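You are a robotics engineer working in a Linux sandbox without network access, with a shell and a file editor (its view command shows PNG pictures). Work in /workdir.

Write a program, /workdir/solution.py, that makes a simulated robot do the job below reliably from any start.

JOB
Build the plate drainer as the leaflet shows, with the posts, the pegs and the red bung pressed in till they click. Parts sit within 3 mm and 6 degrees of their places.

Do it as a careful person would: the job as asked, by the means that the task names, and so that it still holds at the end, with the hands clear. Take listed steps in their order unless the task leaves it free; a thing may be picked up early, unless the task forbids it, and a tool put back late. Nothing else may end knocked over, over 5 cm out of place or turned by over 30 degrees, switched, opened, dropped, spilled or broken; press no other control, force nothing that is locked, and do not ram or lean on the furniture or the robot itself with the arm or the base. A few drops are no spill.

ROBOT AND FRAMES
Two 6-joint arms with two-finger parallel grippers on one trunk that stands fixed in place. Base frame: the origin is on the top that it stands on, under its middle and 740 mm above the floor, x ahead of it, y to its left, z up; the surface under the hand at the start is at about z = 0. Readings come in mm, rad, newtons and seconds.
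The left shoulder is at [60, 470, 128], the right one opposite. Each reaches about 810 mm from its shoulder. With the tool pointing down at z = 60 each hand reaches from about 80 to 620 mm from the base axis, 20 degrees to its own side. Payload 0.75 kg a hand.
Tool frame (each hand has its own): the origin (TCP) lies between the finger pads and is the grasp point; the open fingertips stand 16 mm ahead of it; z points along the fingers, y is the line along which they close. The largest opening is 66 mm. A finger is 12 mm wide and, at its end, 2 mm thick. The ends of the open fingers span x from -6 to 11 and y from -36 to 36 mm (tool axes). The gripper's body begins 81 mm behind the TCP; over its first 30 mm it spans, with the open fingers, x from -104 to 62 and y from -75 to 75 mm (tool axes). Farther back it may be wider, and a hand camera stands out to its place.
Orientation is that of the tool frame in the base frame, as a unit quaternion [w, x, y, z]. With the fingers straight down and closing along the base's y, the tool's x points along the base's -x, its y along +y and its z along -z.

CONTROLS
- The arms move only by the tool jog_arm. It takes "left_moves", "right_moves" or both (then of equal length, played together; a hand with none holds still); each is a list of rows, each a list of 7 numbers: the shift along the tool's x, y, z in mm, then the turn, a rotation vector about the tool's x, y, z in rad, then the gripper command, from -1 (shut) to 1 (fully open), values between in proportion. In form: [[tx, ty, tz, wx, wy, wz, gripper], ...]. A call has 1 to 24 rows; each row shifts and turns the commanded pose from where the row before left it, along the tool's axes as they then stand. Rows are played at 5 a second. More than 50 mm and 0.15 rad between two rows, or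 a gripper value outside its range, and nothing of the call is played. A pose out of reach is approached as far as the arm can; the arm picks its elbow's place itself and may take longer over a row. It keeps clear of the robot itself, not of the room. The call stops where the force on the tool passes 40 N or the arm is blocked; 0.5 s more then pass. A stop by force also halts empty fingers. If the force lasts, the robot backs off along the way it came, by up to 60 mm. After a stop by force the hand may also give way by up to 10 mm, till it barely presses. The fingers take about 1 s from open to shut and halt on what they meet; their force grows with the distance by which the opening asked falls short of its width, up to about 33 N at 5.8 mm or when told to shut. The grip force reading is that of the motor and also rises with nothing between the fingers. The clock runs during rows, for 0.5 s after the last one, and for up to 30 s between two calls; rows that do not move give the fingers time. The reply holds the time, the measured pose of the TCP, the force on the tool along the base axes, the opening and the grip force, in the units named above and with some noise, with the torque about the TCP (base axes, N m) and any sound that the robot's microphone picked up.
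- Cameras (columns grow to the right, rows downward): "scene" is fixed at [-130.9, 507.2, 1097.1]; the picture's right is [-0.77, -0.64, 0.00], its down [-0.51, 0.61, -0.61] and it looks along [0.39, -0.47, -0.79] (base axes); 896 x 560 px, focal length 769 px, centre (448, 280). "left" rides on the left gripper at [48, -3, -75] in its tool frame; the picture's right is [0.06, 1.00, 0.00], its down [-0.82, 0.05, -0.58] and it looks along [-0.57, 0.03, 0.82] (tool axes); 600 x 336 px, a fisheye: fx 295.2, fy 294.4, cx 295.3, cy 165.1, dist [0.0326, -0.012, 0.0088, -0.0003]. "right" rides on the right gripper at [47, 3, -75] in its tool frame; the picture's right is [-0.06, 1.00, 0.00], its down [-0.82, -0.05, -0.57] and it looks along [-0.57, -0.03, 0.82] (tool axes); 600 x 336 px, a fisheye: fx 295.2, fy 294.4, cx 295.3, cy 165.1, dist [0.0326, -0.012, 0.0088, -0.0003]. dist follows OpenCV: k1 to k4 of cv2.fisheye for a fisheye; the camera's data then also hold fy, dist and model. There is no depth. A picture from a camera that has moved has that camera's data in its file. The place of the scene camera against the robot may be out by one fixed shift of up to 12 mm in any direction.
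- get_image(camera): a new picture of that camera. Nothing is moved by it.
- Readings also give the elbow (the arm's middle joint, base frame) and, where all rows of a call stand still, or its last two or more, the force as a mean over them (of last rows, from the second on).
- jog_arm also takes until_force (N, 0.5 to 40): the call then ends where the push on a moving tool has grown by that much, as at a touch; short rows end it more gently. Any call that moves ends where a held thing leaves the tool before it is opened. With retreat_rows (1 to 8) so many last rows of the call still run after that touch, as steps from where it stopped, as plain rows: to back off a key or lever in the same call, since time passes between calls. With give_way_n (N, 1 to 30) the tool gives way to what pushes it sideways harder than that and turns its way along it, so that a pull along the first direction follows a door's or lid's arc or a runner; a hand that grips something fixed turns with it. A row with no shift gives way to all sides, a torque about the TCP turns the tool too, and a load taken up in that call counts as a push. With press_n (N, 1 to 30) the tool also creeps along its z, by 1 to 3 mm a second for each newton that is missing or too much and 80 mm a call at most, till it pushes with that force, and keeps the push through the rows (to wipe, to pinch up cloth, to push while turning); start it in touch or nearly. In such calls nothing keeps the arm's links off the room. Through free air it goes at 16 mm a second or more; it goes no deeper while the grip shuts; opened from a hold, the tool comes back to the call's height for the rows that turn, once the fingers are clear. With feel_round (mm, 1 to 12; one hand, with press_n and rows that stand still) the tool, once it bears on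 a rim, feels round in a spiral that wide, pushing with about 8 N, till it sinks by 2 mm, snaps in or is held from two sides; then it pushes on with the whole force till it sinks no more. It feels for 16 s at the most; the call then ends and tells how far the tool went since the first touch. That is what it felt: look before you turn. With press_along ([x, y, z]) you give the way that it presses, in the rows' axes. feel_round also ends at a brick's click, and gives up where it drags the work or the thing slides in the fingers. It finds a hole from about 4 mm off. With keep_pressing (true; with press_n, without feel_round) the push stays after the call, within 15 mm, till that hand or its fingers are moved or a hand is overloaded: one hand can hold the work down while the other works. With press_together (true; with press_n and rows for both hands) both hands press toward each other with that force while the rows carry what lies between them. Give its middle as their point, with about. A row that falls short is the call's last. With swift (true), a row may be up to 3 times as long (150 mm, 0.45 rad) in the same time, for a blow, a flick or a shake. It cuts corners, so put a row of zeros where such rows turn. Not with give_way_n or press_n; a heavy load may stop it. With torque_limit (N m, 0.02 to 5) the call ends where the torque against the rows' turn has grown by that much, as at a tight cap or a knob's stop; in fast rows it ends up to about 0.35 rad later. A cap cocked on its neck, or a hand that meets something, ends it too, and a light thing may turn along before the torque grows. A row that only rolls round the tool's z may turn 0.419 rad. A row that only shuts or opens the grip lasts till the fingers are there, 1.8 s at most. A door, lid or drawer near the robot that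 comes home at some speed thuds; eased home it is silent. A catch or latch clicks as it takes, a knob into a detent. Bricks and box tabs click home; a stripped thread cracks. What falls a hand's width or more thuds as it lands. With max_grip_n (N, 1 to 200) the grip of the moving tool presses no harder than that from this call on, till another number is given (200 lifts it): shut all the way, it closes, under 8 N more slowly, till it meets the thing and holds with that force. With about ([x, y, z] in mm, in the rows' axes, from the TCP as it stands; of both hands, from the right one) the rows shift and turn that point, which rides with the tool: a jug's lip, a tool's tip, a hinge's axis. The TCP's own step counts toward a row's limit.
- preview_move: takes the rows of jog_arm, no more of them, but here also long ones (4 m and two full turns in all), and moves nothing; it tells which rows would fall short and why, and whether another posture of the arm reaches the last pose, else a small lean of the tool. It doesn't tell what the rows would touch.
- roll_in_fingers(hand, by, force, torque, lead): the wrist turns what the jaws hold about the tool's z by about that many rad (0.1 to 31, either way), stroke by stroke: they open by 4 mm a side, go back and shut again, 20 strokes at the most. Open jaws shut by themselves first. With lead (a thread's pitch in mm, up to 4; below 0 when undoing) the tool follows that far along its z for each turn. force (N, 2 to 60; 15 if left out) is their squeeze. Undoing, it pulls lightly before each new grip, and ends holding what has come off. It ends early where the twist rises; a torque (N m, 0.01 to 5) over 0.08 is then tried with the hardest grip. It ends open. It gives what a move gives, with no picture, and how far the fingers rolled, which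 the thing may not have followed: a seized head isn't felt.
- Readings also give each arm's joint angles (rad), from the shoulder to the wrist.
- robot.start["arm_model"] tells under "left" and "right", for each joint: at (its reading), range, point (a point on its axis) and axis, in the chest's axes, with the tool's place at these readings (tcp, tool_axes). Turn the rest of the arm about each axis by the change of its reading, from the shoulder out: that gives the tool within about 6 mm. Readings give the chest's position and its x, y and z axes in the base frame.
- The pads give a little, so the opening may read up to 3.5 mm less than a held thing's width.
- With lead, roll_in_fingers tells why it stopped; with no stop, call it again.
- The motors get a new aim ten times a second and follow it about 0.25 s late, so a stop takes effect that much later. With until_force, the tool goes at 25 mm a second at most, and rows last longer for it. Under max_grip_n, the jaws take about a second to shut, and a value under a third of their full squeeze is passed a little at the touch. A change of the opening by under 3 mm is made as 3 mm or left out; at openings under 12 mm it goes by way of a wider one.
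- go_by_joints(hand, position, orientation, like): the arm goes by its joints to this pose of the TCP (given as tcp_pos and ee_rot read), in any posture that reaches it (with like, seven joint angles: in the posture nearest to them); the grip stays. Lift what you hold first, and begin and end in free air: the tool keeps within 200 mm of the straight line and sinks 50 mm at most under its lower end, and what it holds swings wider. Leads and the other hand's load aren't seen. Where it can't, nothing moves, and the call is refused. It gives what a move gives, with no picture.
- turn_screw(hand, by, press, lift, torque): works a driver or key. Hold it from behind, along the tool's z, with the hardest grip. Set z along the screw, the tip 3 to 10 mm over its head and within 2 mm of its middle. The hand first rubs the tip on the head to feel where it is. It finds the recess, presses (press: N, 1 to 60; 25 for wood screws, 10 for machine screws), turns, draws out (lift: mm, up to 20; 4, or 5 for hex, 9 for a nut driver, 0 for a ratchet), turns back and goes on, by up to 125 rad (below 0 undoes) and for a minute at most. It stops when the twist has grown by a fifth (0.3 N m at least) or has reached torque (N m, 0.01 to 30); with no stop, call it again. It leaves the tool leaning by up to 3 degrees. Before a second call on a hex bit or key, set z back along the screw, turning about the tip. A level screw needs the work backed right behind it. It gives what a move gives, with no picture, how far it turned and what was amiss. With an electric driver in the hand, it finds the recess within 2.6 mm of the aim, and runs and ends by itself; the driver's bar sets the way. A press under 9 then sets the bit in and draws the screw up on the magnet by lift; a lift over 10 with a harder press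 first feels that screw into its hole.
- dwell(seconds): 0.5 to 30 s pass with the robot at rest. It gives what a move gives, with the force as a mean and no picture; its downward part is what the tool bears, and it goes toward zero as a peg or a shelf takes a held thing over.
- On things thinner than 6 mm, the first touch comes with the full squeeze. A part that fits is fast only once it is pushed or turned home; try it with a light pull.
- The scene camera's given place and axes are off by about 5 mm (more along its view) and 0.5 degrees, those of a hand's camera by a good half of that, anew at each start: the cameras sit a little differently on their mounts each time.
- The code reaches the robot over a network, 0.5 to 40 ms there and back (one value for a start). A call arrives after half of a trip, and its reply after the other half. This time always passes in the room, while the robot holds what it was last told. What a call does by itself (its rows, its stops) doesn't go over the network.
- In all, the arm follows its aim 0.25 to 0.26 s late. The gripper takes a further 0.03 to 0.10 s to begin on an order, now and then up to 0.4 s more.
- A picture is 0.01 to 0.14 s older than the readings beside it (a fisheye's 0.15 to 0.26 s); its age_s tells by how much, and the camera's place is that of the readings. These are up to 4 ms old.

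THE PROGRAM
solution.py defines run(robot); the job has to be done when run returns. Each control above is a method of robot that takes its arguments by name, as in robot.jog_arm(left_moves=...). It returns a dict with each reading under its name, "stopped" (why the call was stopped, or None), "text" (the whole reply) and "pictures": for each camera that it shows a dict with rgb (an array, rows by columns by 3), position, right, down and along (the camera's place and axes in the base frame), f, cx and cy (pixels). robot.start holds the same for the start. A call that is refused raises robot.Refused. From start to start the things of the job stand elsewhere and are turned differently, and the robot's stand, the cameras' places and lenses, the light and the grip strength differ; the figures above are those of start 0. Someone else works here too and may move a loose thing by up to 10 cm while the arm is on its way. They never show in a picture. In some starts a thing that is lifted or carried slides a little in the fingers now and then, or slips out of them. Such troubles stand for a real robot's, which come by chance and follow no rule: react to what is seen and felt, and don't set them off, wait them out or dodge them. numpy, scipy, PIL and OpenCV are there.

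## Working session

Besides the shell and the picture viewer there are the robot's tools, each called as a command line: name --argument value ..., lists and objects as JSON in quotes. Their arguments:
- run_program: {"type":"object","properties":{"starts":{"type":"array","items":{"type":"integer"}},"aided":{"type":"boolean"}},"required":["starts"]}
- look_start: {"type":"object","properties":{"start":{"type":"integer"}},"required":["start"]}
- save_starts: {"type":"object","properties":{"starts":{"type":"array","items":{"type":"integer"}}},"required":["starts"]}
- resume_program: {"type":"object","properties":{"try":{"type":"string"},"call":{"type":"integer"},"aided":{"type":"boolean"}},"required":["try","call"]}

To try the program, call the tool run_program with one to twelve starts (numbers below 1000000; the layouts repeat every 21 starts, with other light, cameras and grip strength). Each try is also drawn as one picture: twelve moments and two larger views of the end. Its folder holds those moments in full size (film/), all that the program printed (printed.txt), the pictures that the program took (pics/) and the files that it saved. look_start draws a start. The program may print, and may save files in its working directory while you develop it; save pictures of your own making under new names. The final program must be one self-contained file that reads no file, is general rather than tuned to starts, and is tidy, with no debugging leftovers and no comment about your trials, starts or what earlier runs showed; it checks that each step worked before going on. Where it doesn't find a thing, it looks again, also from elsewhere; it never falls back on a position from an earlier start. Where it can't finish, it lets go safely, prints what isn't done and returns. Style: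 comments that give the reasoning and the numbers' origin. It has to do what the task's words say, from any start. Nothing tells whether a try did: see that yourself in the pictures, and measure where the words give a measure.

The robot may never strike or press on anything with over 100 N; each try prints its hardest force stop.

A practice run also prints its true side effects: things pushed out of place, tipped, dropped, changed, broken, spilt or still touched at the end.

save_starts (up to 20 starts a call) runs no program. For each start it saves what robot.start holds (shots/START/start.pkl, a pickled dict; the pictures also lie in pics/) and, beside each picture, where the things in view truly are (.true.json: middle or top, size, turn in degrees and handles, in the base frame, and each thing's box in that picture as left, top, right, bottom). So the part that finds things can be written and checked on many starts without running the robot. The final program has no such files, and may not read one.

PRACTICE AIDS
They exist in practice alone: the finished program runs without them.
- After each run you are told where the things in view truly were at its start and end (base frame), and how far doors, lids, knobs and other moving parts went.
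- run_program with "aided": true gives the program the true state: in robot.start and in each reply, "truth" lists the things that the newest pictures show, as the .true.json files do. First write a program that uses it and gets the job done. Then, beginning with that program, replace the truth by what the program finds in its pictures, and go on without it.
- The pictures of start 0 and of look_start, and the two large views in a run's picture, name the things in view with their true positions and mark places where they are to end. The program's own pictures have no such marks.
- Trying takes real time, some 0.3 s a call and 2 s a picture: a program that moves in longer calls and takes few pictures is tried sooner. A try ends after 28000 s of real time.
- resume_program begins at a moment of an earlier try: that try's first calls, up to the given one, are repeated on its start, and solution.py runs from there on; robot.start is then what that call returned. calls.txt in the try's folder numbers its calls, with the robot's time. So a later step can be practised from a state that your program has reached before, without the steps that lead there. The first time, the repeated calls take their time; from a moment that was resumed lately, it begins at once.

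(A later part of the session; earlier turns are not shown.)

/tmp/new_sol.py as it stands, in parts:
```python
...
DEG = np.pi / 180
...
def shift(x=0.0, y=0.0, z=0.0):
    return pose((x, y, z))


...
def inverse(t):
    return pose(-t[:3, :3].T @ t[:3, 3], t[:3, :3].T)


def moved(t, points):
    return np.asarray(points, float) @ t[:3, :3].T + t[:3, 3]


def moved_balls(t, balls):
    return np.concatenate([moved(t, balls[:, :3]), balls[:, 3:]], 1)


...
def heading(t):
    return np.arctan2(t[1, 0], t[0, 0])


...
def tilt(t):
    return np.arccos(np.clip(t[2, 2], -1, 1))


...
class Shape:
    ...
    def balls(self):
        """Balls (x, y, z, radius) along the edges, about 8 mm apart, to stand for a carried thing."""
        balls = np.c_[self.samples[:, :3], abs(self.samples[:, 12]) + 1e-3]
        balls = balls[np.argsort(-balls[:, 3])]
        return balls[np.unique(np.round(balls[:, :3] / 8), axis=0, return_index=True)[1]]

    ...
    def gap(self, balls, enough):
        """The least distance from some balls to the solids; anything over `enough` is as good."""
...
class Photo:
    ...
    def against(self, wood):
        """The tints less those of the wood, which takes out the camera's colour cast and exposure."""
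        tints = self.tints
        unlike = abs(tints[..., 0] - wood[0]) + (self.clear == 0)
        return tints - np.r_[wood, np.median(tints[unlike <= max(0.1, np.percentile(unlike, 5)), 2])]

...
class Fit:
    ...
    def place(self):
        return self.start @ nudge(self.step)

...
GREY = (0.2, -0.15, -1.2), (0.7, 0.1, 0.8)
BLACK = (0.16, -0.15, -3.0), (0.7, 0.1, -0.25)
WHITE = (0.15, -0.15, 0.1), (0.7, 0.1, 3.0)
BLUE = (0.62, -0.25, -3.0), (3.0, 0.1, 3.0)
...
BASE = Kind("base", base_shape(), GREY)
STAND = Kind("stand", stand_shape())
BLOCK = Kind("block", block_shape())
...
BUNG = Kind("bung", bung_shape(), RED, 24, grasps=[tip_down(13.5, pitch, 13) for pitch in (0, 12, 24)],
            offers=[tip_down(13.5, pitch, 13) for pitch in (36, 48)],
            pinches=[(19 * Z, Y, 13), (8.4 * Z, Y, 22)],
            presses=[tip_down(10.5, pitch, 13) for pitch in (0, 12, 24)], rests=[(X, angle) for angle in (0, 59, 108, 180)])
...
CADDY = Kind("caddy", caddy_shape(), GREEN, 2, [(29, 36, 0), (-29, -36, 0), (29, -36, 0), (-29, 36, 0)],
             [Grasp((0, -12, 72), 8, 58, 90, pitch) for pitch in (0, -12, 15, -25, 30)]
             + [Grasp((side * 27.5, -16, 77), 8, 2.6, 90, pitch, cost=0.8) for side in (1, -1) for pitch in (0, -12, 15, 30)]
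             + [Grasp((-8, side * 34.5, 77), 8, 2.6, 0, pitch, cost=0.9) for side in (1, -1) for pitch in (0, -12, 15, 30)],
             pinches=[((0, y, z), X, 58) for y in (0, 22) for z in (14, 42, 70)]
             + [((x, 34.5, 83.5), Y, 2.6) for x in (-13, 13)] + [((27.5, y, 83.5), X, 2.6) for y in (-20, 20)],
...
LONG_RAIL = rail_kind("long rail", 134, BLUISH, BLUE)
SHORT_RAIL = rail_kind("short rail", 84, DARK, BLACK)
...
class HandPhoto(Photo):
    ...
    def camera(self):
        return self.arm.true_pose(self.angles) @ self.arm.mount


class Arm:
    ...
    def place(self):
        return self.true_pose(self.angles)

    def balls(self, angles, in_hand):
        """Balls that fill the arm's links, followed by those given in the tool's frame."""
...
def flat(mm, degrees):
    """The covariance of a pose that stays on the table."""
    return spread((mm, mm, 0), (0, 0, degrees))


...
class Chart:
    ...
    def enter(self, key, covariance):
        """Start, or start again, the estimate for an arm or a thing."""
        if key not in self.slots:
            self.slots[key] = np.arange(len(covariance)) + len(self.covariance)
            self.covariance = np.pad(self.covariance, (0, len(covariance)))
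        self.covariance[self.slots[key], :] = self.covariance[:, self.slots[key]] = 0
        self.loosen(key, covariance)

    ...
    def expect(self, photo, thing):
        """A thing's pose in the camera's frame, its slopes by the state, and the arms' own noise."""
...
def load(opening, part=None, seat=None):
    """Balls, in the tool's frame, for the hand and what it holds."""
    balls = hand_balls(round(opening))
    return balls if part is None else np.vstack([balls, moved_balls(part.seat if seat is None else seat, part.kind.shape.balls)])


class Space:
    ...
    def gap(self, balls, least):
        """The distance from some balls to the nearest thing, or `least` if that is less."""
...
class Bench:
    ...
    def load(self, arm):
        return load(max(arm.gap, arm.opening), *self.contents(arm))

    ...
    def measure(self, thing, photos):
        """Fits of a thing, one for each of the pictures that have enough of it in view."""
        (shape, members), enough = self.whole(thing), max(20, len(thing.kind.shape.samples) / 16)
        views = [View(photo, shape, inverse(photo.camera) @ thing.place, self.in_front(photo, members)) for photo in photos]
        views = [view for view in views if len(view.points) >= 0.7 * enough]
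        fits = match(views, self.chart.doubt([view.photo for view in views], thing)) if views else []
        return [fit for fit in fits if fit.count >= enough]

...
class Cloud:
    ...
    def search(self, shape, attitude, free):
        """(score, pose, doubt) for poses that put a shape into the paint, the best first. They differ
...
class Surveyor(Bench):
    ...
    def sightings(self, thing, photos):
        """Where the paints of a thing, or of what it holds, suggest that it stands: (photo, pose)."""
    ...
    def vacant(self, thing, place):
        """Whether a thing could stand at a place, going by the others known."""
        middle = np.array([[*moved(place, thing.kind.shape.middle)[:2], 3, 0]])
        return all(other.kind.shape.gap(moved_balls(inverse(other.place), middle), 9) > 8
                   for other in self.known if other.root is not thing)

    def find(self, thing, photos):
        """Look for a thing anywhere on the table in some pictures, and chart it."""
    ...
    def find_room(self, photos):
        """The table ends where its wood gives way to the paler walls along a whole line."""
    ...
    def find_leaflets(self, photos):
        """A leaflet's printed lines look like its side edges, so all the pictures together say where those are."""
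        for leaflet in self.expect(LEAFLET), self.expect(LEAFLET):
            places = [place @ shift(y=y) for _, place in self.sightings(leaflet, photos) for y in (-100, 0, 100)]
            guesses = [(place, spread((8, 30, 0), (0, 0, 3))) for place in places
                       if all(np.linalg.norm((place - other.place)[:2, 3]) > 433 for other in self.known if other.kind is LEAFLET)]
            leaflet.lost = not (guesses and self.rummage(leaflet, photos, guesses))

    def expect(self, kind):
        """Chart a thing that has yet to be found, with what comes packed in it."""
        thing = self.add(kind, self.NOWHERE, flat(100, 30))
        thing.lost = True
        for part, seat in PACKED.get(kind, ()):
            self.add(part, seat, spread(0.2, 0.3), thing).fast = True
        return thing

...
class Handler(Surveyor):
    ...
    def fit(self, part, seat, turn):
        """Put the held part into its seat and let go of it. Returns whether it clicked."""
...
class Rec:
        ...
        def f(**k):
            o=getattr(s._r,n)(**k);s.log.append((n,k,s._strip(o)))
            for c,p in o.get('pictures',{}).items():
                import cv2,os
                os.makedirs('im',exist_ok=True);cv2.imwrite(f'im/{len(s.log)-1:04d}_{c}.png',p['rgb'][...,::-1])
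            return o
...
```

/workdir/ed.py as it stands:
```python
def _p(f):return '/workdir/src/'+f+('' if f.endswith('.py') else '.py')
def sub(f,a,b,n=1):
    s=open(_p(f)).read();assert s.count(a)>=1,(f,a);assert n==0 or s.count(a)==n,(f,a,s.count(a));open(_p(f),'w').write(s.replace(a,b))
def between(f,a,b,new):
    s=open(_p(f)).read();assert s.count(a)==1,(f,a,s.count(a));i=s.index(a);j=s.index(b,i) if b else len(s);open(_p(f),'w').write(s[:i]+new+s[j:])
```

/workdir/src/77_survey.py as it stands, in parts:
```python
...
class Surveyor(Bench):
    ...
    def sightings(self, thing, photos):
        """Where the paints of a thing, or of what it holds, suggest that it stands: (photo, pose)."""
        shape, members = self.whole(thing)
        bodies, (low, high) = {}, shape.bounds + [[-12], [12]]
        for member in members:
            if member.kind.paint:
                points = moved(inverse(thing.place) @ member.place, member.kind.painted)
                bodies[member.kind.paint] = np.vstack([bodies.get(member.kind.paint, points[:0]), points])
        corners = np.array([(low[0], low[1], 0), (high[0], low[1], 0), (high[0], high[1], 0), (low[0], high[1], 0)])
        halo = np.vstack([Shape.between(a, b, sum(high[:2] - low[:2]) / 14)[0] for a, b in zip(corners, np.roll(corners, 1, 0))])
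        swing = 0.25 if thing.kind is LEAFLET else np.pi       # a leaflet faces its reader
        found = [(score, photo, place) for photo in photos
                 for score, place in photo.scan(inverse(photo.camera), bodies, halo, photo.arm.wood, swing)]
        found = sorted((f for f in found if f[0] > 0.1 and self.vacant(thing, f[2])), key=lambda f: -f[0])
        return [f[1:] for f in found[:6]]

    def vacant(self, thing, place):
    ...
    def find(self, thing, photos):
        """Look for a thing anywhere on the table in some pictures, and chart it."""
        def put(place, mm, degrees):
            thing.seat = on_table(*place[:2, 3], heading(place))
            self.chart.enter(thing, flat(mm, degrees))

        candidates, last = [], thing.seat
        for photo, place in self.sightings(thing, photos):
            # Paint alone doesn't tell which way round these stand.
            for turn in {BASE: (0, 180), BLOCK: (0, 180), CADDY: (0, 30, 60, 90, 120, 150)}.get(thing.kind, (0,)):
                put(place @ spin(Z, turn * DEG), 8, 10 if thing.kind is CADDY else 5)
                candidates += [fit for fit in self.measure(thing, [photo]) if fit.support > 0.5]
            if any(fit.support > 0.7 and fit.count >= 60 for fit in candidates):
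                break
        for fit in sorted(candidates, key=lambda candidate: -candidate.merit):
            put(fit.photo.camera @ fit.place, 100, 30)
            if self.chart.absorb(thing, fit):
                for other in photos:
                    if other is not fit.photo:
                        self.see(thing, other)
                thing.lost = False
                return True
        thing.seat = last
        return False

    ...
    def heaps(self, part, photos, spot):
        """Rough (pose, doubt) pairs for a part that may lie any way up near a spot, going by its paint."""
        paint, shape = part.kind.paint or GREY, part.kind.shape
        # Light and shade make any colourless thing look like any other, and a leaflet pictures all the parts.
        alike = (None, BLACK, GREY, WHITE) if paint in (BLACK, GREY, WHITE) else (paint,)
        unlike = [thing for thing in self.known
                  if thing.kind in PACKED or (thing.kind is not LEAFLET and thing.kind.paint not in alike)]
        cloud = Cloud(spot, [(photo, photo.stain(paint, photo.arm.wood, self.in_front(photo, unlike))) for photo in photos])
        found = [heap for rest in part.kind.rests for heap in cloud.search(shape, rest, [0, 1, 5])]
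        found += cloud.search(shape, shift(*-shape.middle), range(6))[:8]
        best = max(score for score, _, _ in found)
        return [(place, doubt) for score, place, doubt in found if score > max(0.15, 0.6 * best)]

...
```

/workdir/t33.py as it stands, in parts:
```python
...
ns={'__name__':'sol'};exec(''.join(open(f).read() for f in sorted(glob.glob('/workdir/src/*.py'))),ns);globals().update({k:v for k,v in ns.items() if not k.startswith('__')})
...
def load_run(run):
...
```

```bash
cd /workdir; cat > t41.py <<'EOF'
from t33 import *
import inspect
for run in sys.argv[1:]:
    B,photos=load_run(run);base=B.expect(BASE);B.find(base,photos);B.find_room(photos);B.find_leaflets(photos)
    for kind in (STAND, BLOCK, CADDY, BUNG, LONG_RAIL, LONG_RAIL):B.find(B.expect(kind),photos)
    print(run,[(t.kind.name,t.place[:2,3]) for t in B.things if t.holder is None])
    t=B.expect(SHORT_RAIL);sc=Photo.scan
    def scan(ph,*a):
        r=sc(ph,*a);print('  ',ph.n,[(round(float(s),2),p[:2,3].round(),round(heading(p)/DEG),B.vacant(t,p)) for s,p in r]);return r
    Photo.scan=scan
    for ph,p in B.sightings(t,photos):
        t.seat=p;B.chart.enter(t,flat(8,5))
        print('  sight',ph.n,p[:2,3],round(heading(p)/DEG),[((ph.camera@f.place)[:2,3],f.count,round(f.support,2)) for f in B.measure(t,[ph])])
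    Photo.scan=sc
    ims=[]
    for ph in photos:
        m=cv2.inRange(ph.against(ph.arm.wood).astype(np.float32),*BLACK)*ph.clear;im=np.clip(ph.rgb,0,255).astype(np.uint8)[...,::-1].copy();im[m>0]=(0,0,255);ims.append(im)
    cv2.imwrite('v/a.png',np.vstack([np.hstack(ims[i:i+3]) for i in (0,3,6)]))
EOF
python3 t41.py runs/026_start116 runs/026_start115 | sed 's/array//g' | cut -c1-260
```

```text
runs/026_start116 [('trunk', ([0., 0.])), ('base', ([ 383.3, -175.7])), ('room', ([ 744.2, -577.9])), ('leaflet', ([ 515.2, -204.5])), ('leaflet', ([530.9, 524.1])), ('stand', ([236.2, 116.8])), ('block', ([ 332.6, -470.9])), ('caddy', ([ 505.5, -489.9])), ('b
   3 [(0.69, ([ 430., -204.]), -87, False), (0.68, ([ 428., -165.]), 94, False), (0.67, ([ 428., -156.]), -86, False), (0.66, ([ 336., -162.]), 94, False)]
   5 [(0.59, ([ 436., -216.]), 93, False), (0.53, ([ 437., -211.]), -86, False), (0.52, ([ 435., -168.]), 93, False), (0.5, ([ 441., -166.]), -85, False)]
   7 [(0.66, ([447., 183.]), 76, True), (0.62, ([451., 190.]), -104, True), (0.58, ([ 435., -165.]), -86, False), (0.53, ([ 438., -207.]), -87, False)]
   9 [(0.46, ([   8., -605.]), -134, False), (0.45, ([  15., -598.]), 48, False), (0.45, ([  29., -584.]), -131, False), (0.42, ([-101., -682.]), -157, False)]
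   11 [(0.54, ([ 435., -164.]), 95, False), (0.53, ([ 435., -156.]), -87, False), (0.52, ([ 429., -113.]), -85, False), (0.51, ([-84.,  79.]), 159, True)]
   14 [(0.71, ([450., 190.]), -103, True), (0.68, ([446., 185.]), 77, True), (0.5, ([103., 463.]), 84, False), (0.48, ([ 50., 620.]), 105, True)]
   16 [(0.71, ([451., 192.]), -104, True), (0.69, ([450., 188.]), 77, True), (0.54, ([ 339., -119.]), -87, False), (0.53, ([798., 375.]), 18, False)]
   18 [(0.72, ([450., 192.]), -104, True), (0.7, ([450., 193.]), 77, True), (0.56, ([ 480., -114.]), -85, False), (0.52, ([ 480., -116.]), 93, False)]
   20 [(0.48, ([  9., 400.]), 166, False), (0.47, ([-129.,  762.]), -33, True), (0.46, ([-83., 423.]), 162, True), (0.46, ([  8., 402.]), -15, False)]
   22 [(0.62, ([ 330., -167.]), -93, False), (0.59, ([ 330., -167.]), 87, False), (0.58, ([ 434., -186.]), -87, False), (0.55, ([ 486., -229.]), -88, False)]
  sight 18 [450.3 191.5] -104 [(([448.1, 187.2]), 211, np.float64(0.71))]
  sight 14 [449.7 190.5] -103 [(([446.7, 187.6]), 209, np.float64(0.67))]
  sight 16 [451.4 191.8] -104 [(([448.4, 188.2]), 212, np.float64(0.69))]
  sight 18 [450.2 192.7] 77 [(([448.1, 187.2]), 211, np.float64(0.71))]
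  sight 16 [450.2 188. ] 77 [(([448.4, 188.2]), 212, np.float64(0.69))]
  sight 14 [446.5 184.9] 77 [(([446.7, 187.6]), 209, np.float64(0.67))]
runs/026_start115 [('trunk', ([0., 0.])), ('base', ([ 375.1, -184.3])), ('room', ([ 738.3, -583.3])), ('leaflet', ([ 540.4, -169.8])), ('leaflet', ([532.1, 518.7])), ('stand', ([280. ,  83.6])), ('block', ([ 343.8, -430.5])), ('caddy', ([ 503.5, -478.5])), ('b
   3 [(0.63, ([513., -82.]), -87, True), (0.61, ([ 335., -170.]), 91, False), (0.58, ([ 425., -180.]), 91, False), (0.53, ([ 336., -166.]), -91, False)]
   5 [(0.55, ([ 425., -226.]), 90, False), (0.51, ([ 336., -169.]), 94, False), (0.49, ([ 429., -218.]), -89, False), (0.45, ([ 584., -130.]), 22, False)]
   7 [(0.66, ([512., -81.]), -86, True), (0.63, ([511., -82.]), 94, True), (0.56, ([544., 187.]), 9, True), (0.52, ([ 424., -226.]), 89, False)]
   9 [(0.46, ([-244., -696.]), -138, False), (0.42, ([  86., -478.]), 70, False), (0.42, ([ -95., -442.]), 20, True), (0.42, ([  91., -477.]), -113, False)]
   11 [(0.63, ([546., 185.]), 8, True), (0.57, ([ 425., -120.]), 90, False), (0.56, ([ 427., -120.]), -92, False), (0.55, ([636., 315.]), 3, False)]
   14 [(0.54, ([104., 478.]), 97, False), (0.53, ([554., 187.]), -173, True), (0.53, ([542., 185.]), 6, True), (0.52, ([551., 185.]), -175, True)]
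   16 [(0.73, ([549., 187.]), 6, True), (0.7, ([552., 187.]), -174, True), (0.52, ([ 325., -132.]), -81, False), (0.51, ([778., 356.]), 27, False)]
   18 [(0.74, ([544., 185.]), 6, True), (0.72, ([551., 186.]), -173, True), (0.65, ([514., -76.]), -86, True), (0.56, ([777., 369.]), 20, False)]
   20 [(0.46, ([550., 186.]), -174, True), (0.46, ([-22., 652.]), 123, True), (0.44, ([ 23., 593.]), 131, True), (0.44, ([-63., 426.]), -14, True)]
   22 [(0.76, ([546., 187.]), 7, True), (0.74, ([553., 187.]), -173, True), (0.61, ([ 322., -172.]), -93, False), (0.57, ([ 322., -172.]), 86, False)]
  sight 22 [546.4 187.1] 7 [(([549.6, 187.2]), 182, np.float64(0.46))]
  sight 18 [544.1 185.5] 6 [(([549.3, 186.8]), 182, np.float64(0.44))]
  sight 22 [552.6 186.6] -173 [(([549.7, 187.2]), 182, np.float64(0.46))]
  sight 16 [549.3 187.5] 6 [(([550.5, 187.1]), 182, np.float64(0.4))]
  sight 18 [550.8 186.3] -173 [(([549.3, 186.8]), 182, np.float64(0.44))]
  sight 16 [551.8 186.6] -174 [(([550.5, 187.1]), 182, np.float64(0.4))]
```

View /workdir/v/a.png

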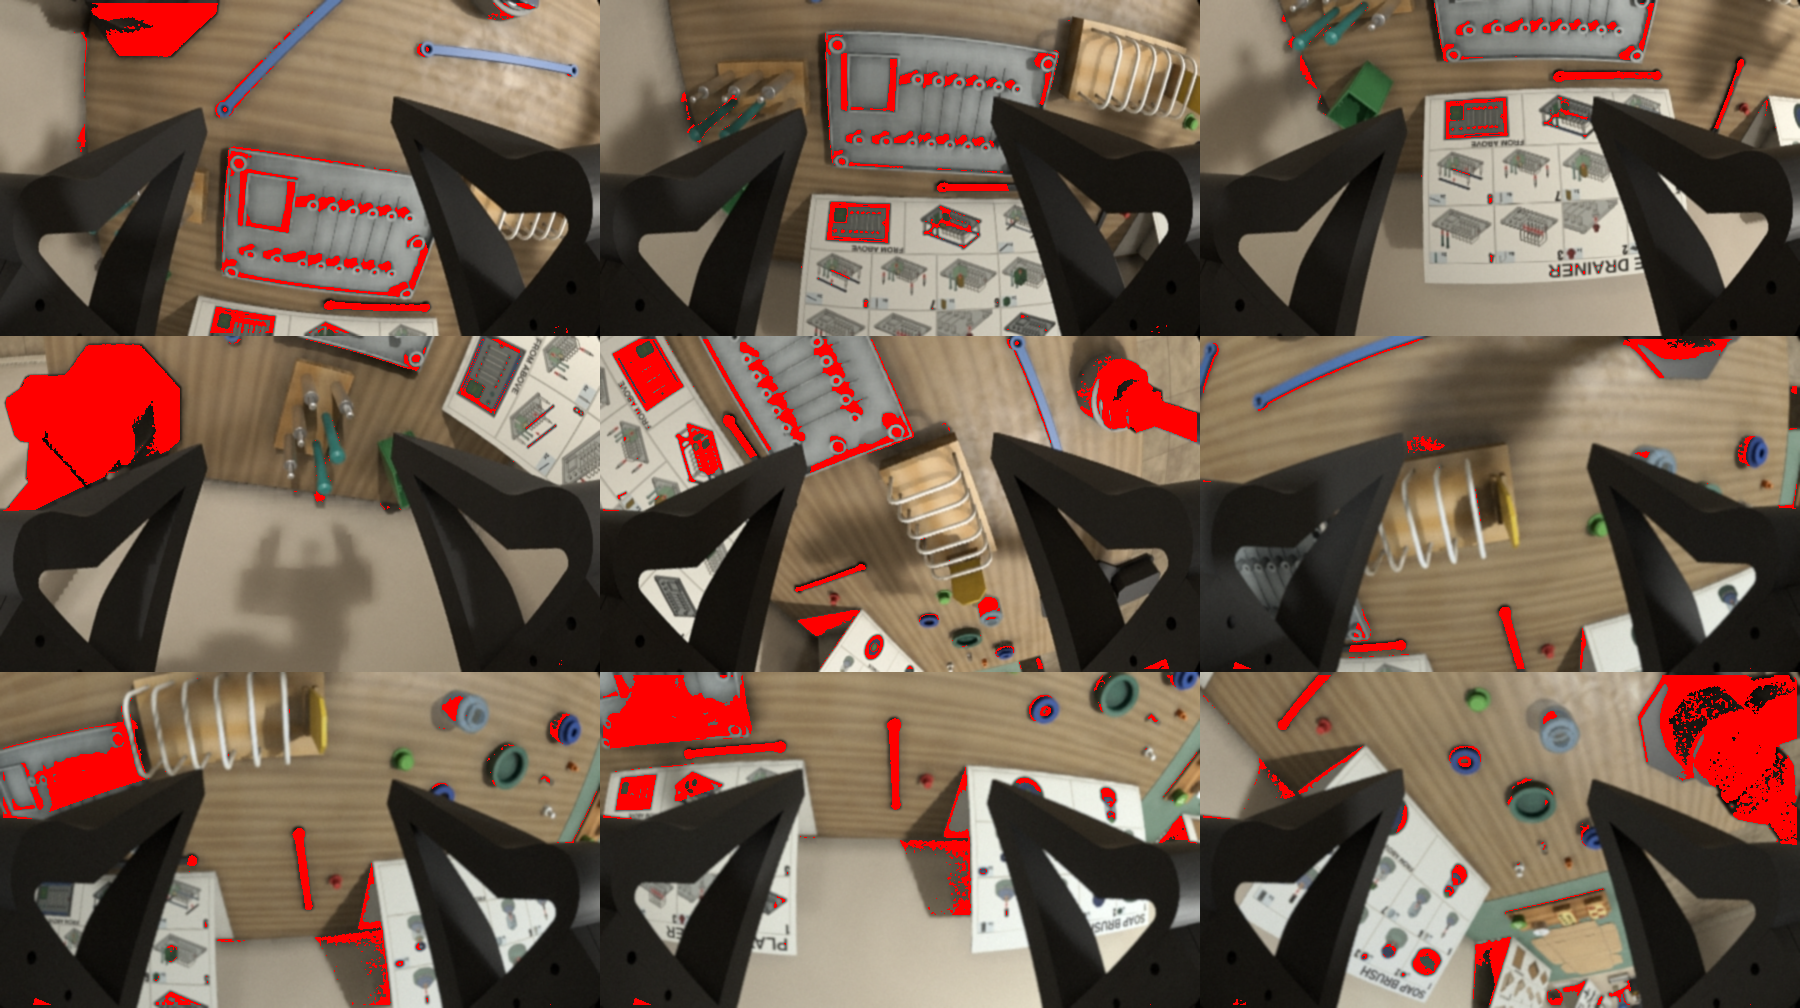

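```bash
cd /workdir; grep -n 'def gap' -A26 src/20_shape.py; cat src/32_match.py | sed -n 1,105p
```

```text
134:    def gap(self, balls, enough):
135-        """The least distance from some balls to the solids; anything over `enough` is as good."""
136-        outside = np.maximum(np.maximum(self.bounds[0] - balls[:, :3], balls[:, :3] - self.bounds[1]), 0)
137-        balls = balls[np.sqrt(dots(outside, outside)) - balls[:, 3] < enough]
138-        if not len(balls):
139-            return enough
140-        centres = balls[:, None, :3]
141-        outside = np.maximum(np.maximum(self.boxes[:, :3] - centres, centres - self.boxes[:, 3:]), 0)
142-        axis, off = self.bars[:, 3:6] - self.bars[:, :3], centres - (self.bars[:, 3:6] + self.bars[:, :3]) / 2
143-        along = dots(off, unit(axis))
144-        beside = np.sqrt(np.maximum(dots(off, off) - along ** 2, 0)) - self.bars[:, 6]
145-        beyond = abs(along) - np.linalg.norm(axis, axis=1) / 2
146-        gaps = np.hstack([np.sqrt(dots(outside, outside)), np.hypot(np.maximum(beside, 0), np.maximum(beyond, 0))])
147-        return min(enough, (gaps - balls[:, 3:]).min())
148-
149-    def facing(self, eye):
150-        """The edges turned to an eye: points, tangents, a way to the side the cue favours, and cues."""
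151-        point, tangent, face_a, face_b = (self.samples[:, i:i + 3].copy() for i in (0, 3, 6, 9))
152-        radius, cue = self.samples[:, 12], self.samples[:, 13].astype(int)
153-        sight = unit(eye - point)
154-        to_a, to_b = dots(face_a, sight), dots(face_b, sight)
155-        side = -(face_a + face_b)
156-        keep = np.maximum(to_a, to_b) > 0.12
157-        # Where both faces show, the one that looks upward is the brighter: the light is overhead.
158-        crease = np.minimum(to_a, to_b) > 0.05
159-        rise = face_a[:, 2] - face_b[:, 2]
160-        side[crease] = (np.sign(rise + 1e-6)[:, None] * (face_a - face_b))[crease]

# ---------------------------------------------------------------------------------------------
# Matching a shape to the edges in one or more pictures. One picture leaves some directions
# open, in which a stray edge is easily taken for the right one; a second picture rules that out.
# ---------------------------------------------------------------------------------------------

class View:
    """A shape as it should show in a picture: at a guessed pose, maybe behind other (shape, pose) pairs."""

    def __init__(self, photo, shape, guess, others=()):
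        self.photo, self.shape, self.guess, self.others = photo, shape, guess, others
        self.points, self.pixels, self.normals, self.cues = photo.edges(shape, guess, others)

    def scorer(self, margin):
        """A function that tells, for many nudges at once, how near each of some points comes to an edge."""
        photo, some = self.photo, np.random.default_rng(0).permutation(len(self.points))[:160]
        cues, directions = self.cues[some], np.round(np.arctan2(*self.normals[some, ::-1].T) * 6 / np.pi).astype(int) % 12
        low, high = np.clip([self.pixels.min(0) - margin, self.pixels.max(0) + margin], 0, photo.size).astype(int) // 2
        layers = {cue: photo.edge_layers(low, high, cue) for cue in set(cues)}
        pairs, which = np.unique(np.c_[cues, directions], axis=0, return_inverse=True)
        clear = photo.clear[::2, ::2][low[1]:high[1], low[0]:high[0]]
        maps = {blur: np.array([photo.nearness(layers[cue][i], blur) for cue, i in pairs]) * clear for blur in (1, 2, 3)}

        def nearness(nudges, blur):
            turns = self.guess[:3, :3] @ Rotation.from_rotvec(nudges[:, 3:]).as_matrix()
            rows, columns = photo.cells(turns, moved(self.guess, nudges[:, :3]), self.points[some], 2, low, high)
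            return maps[blur][which.ravel(), rows, columns]

        return nearness


class Fit:
    """A view's shape near a pose, with the edges within `reach` px of its points."""

    def __init__(self, view, place, reach):
        self.photo, self.start, self.step = view.photo, place, np.zeros(6)
        points, pixels, normals, cues = self.photo.edges(view.shape, place, view.others)
        self.count, self.rows = len(points), np.einsum("ni,nij->nj", normals, self.photo.slopes(place, points))
        self.where, self.clear = self.photo.crossings(pixels, normals, cues, reach)
        # Shade on a rounded edge shifts it by some 0.3 mm, which from close by is a pixel or more.
        self.shade = 0.3 * self.photo.focal[0] / np.linalg.norm(moved(place, points), axis=1)
        self.astray = six_of(inverse(view.guess) @ place)
        self.support = self.information = self.pull = None

    def pair(self, width):
        """Give each point the clearest edge within about `width` px, and sum up what these tell."""
        miss = self.where - (self.rows @ self.step)[:, None]
        weights = self.clear * np.exp(-0.5 * (miss / np.hypot(width, self.shade)[:, None]) ** 2)
        best = np.arange(self.count), weights.argmax(1)
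        # Neighbouring points share their errors, so each counts as good to 1.1 px only.
        weighed = self.rows.T * weights[best] / (max(1.1, width) ** 2 + 2 * self.shade ** 2)
        self.information, self.pull = weighed @ self.rows, weighed @ self.where[best]
        self.support = weights[best].sum() / max(self.count, 1)

    @property
    def place(self):
        return self.start @ nudge(self.step)

    @property
    def merit(self):
        """Log odds against chance, which gives a support of up to 0.35. Some six points count as one."""
        return 0.38 * self.count * (self.support - 0.35)


def settle(views, hold, nudges, reach):
    """Pull a shape onto the edges near it in all views, held by the inverse covariance of the guesses."""
    places = [view.guess @ nudge(six) for view, six in zip(views, nudges.reshape(-1, 6))]
    for span in (reach, 3.0, 2.5):
        fits = [Fit(view, place, span) for view, place in zip(views, places)]
        for width in np.geomspace(span * 0.6, max(0.6, span / 6), 6):
            for fit in fits:
                fit.pair(width)
            pull = np.concatenate([fit.pull for fit in fits]) - hold @ np.concatenate([fit.astray for fit in fits])
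            steps = np.linalg.solve(block_diag(*(fit.information for fit in fits)) + hold, pull)
            for fit, step in zip(fits, steps.reshape(-1, 6)):
                fit.step = step
        places = [fit.place for fit in fits]
    return fits


def match(views, doubt):
    """One fit for each view; `doubt` is the joint covariance of the guesses. If these are
    too unsure for the nearest edges to be trusted, random poses are scored first."""
    root, hold, still = np.linalg.cholesky(doubt), np.linalg.inv(doubt), np.zeros(len(doubt))
    slopes = block_diag(*(view.photo.slopes(view.guess, view.points).reshape(-1, 6) for view in views)) @ root
    sizes, ways = np.linalg.eigh(2 * slopes.T @ slopes / len(slopes))
    # The independent ways to err that matter, and by how many px each moves the shape.
    sizes, ways = np.sqrt(sizes[sizes > 0.25]), root @ ways[:, sizes > 0.25]
    if not (sizes > 2.5).any():
        return settle(views, hold, still, 6.0)
    scorers = [view.scorer(4 * np.linalg.norm(sizes) + 24) for view in views]

    def scores(draws, blur):
        nearness = [scorer(nudges, blur) for scorer, nudges in zip(scorers, np.hsplit(draws @ ways.T, len(views)))]
        return np.hstack(nearness).mean(1) - 0.002 * dots(draws, draws)

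    def odds(fits):
        # The guess is mostly right, but things do get knocked: its errors have long tails.
        astray = np.concatenate([fit.astray + fit.step for fit in fits])
        return sum(fit.merit for fit in fits) - 6 * np.log1p(astray @ hold @ astray / 6)

    best = climb(1.2 * np.random.default_rng(0).normal(size=(4000, len(sizes))), scores, sizes,
                 [(3, 0, 7.5, 25), (3, 4.0, 7.5, 15), (2, 2.5, 5, 8), (1, 1.5, 2.5, 5), (1, 0.8, 2.5, 3)])
    return max((settle(views, hold, nudges, 5.0) for nudges in [still, *best @ ways.T]), key=odds)
```

```bash
cd /workdir; cat > t42.py <<'EOF'
from t33 import *
K={k.name:k for k in ns.values() if isinstance(k,Kind)}
for n in (70,135,818,883,971):
    d=pickle.load(open(f'runs/026_start115/ov/{n:04d}.pkl','rb'))
    for i,(k,p,on) in enumerate(d['things']):
        if k=='short rail' and p[0,3]>-500:
            b=moved_balls(p,K[k].shape.balls)*(1,1,1,0)
            print(n,p[:3,3],round(tilt(p)/DEG),[(k2,sum(K[k2].shape.gap(moved_balls(inverse(p2),x[None]),5)<1 for x in b),len(b)) for j,(k2,p2,_) in enumerate(d['things']) if j!=i and K[k2].shape.gap(moved_balls(inverse(p2),b),5)<1],b[:,2].min())
EOF
python3 t42.py; python3 ov.py w=600 runs/026_start116 14 16 20 11 3 22
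```

```text
70 [85.9 91.3  0. ] 0 [('long rail', np.int64(99), 102)] 0.0
135 [85.9 91.3  0. ] 0 [('long rail', np.int64(56), 102)] 0.0
135 [ 164.5 -295.1    0. ] 0 [('long rail', np.int64(95), 102)] 0.0
818 [85.9 91.3  0. ] 0 [] 0.0
818 [ 164.5 -295.1    0. ] 0 [] 0.0
883 [513.6 -79.4   0. ] 0 [] 0.0
883 [ 164.5 -295.1    0. ] 0 [] 0.0
971 [382.3 -49.8 108.1] 0 [('post', np.int64(4), 102), ('post', np.int64(7), 102), ('long rail', np.int64(5), 102), ('long rail', np.int64(5), 102)] 108.04812883185005
971 [-133.4 -475.8    7.1] 85 [] -84.39490532744304
```

View /workdir/v/a.png

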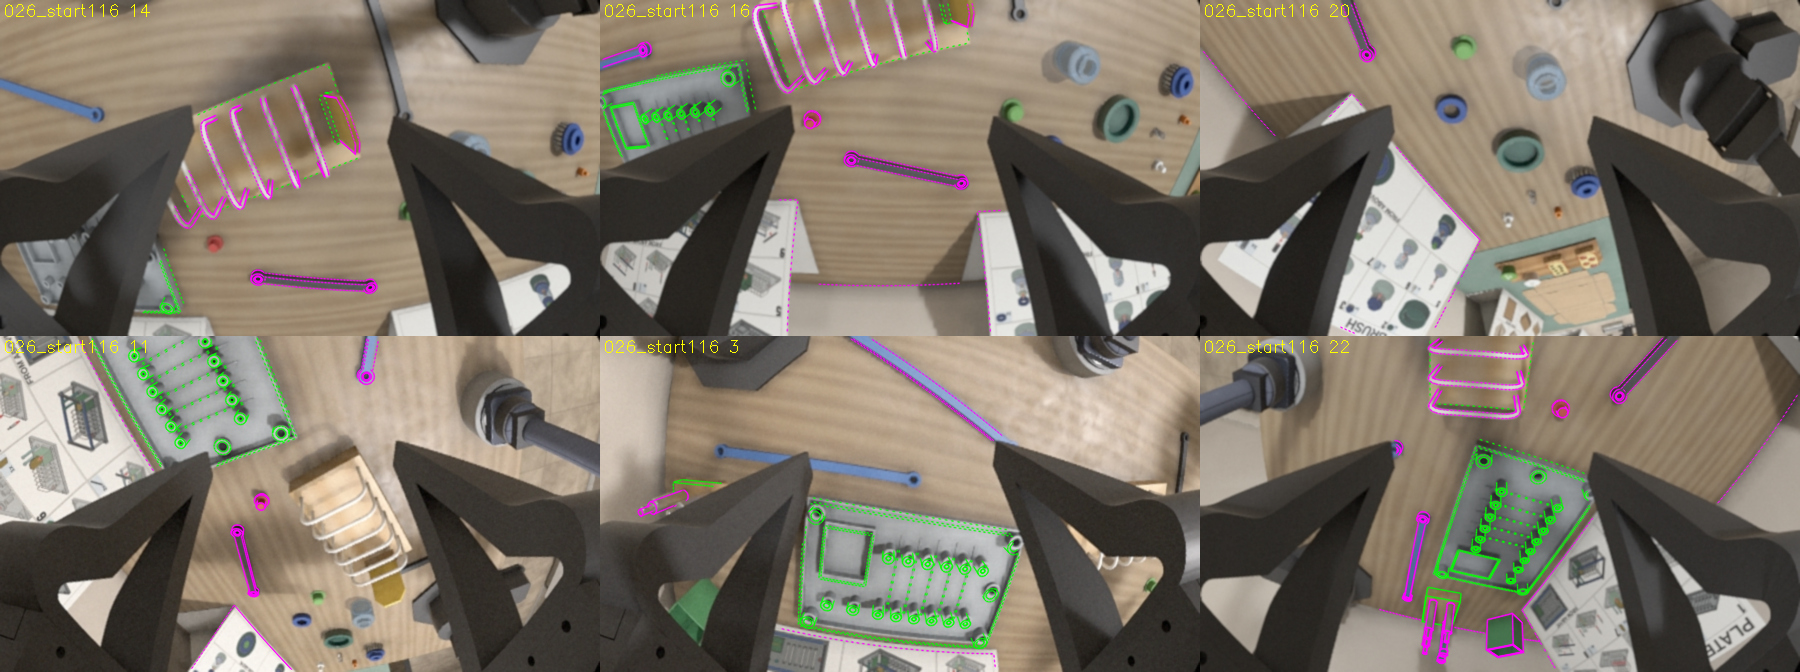

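```bash
cd /workdir; cat > e.py <<'EOF'
from ed import *
sub('77_survey','''        found = sorted((f for f in found if f[0] > 0.1 and self.vacant(thing, f[2])), key=lambda f: -f[0])
        return [f[1:] for f in found[:6]]
''','''        kept = []
        for score, photo, place in sorted(found, key=lambda sighting: -sighting[0]):
            # One spot may show in many pictures, and is not to crowd out the others.
            if score > 0.1 and self.vacant(thing, place) and sum(np.linalg.norm((place - p)[:2, 3]) < 30 for _, p in kept) < 5:
                kept.append((photo, place))
        return kept[:8]
''')
sub('77_survey','''        candidates, last = [], thing.seat
''','''        # A small part shows few clear edges from afar, and is confirmed from close by anyway.
        candidates, last, least = [], thing.seat, 0.42 if thing.kind.grasps else 0.5
''')
sub('77_survey','if fit.support > 0.5]','if fit.support > least]')
sub('77_survey','''        # Light and shade make any colourless thing look like any other, and a leaflet pictures all the parts.
        alike = (None, BLACK, GREY, WHITE) if paint in (BLACK, GREY, WHITE) else (paint,)
''','''        # Light and shade make any colourless or blue thing look like any other, and a leaflet pictures all the parts.
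        alike = (None, BLACK, GREY, WHITE, BLUE) if paint in (BLACK, GREY, WHITE) else (paint,)
''')
sub('77_survey','''        found += cloud.search(shape, shift(*-shape.middle), range(6))[:8]
''','''        found += [heap for heap in cloud.search(shape, shift(*-shape.middle), range(6))
                  if moved(heap[1], shape.balls[:, :3])[:, 2].min() > -12][:8]      # nothing lies inside the table
''')
EOF
python3 e.py; ls -d runs/02[02356]_* > /tmp/all.txt; wc -l /tmp/all.txt; (python3 t33.py $(head -23 /tmp/all.txt) > /tmp/s1.txt 2>&1 & python3 t33.py $(tail -n +24 /tmp/all.txt) > /tmp/s2.txt 2>&1; wait) ; cat /tmp/s1.txt /tmp/s2.txt | grep -c .; cat /tmp/s1.txt /tmp/s2.txt | grep 'LOST\|OFF\|Error'
```

```text
36 /tmp/all.txt
Still running in the background as job /tmp/bash_jobs.1000/7adc5d31eec2 (pid 24452).
```

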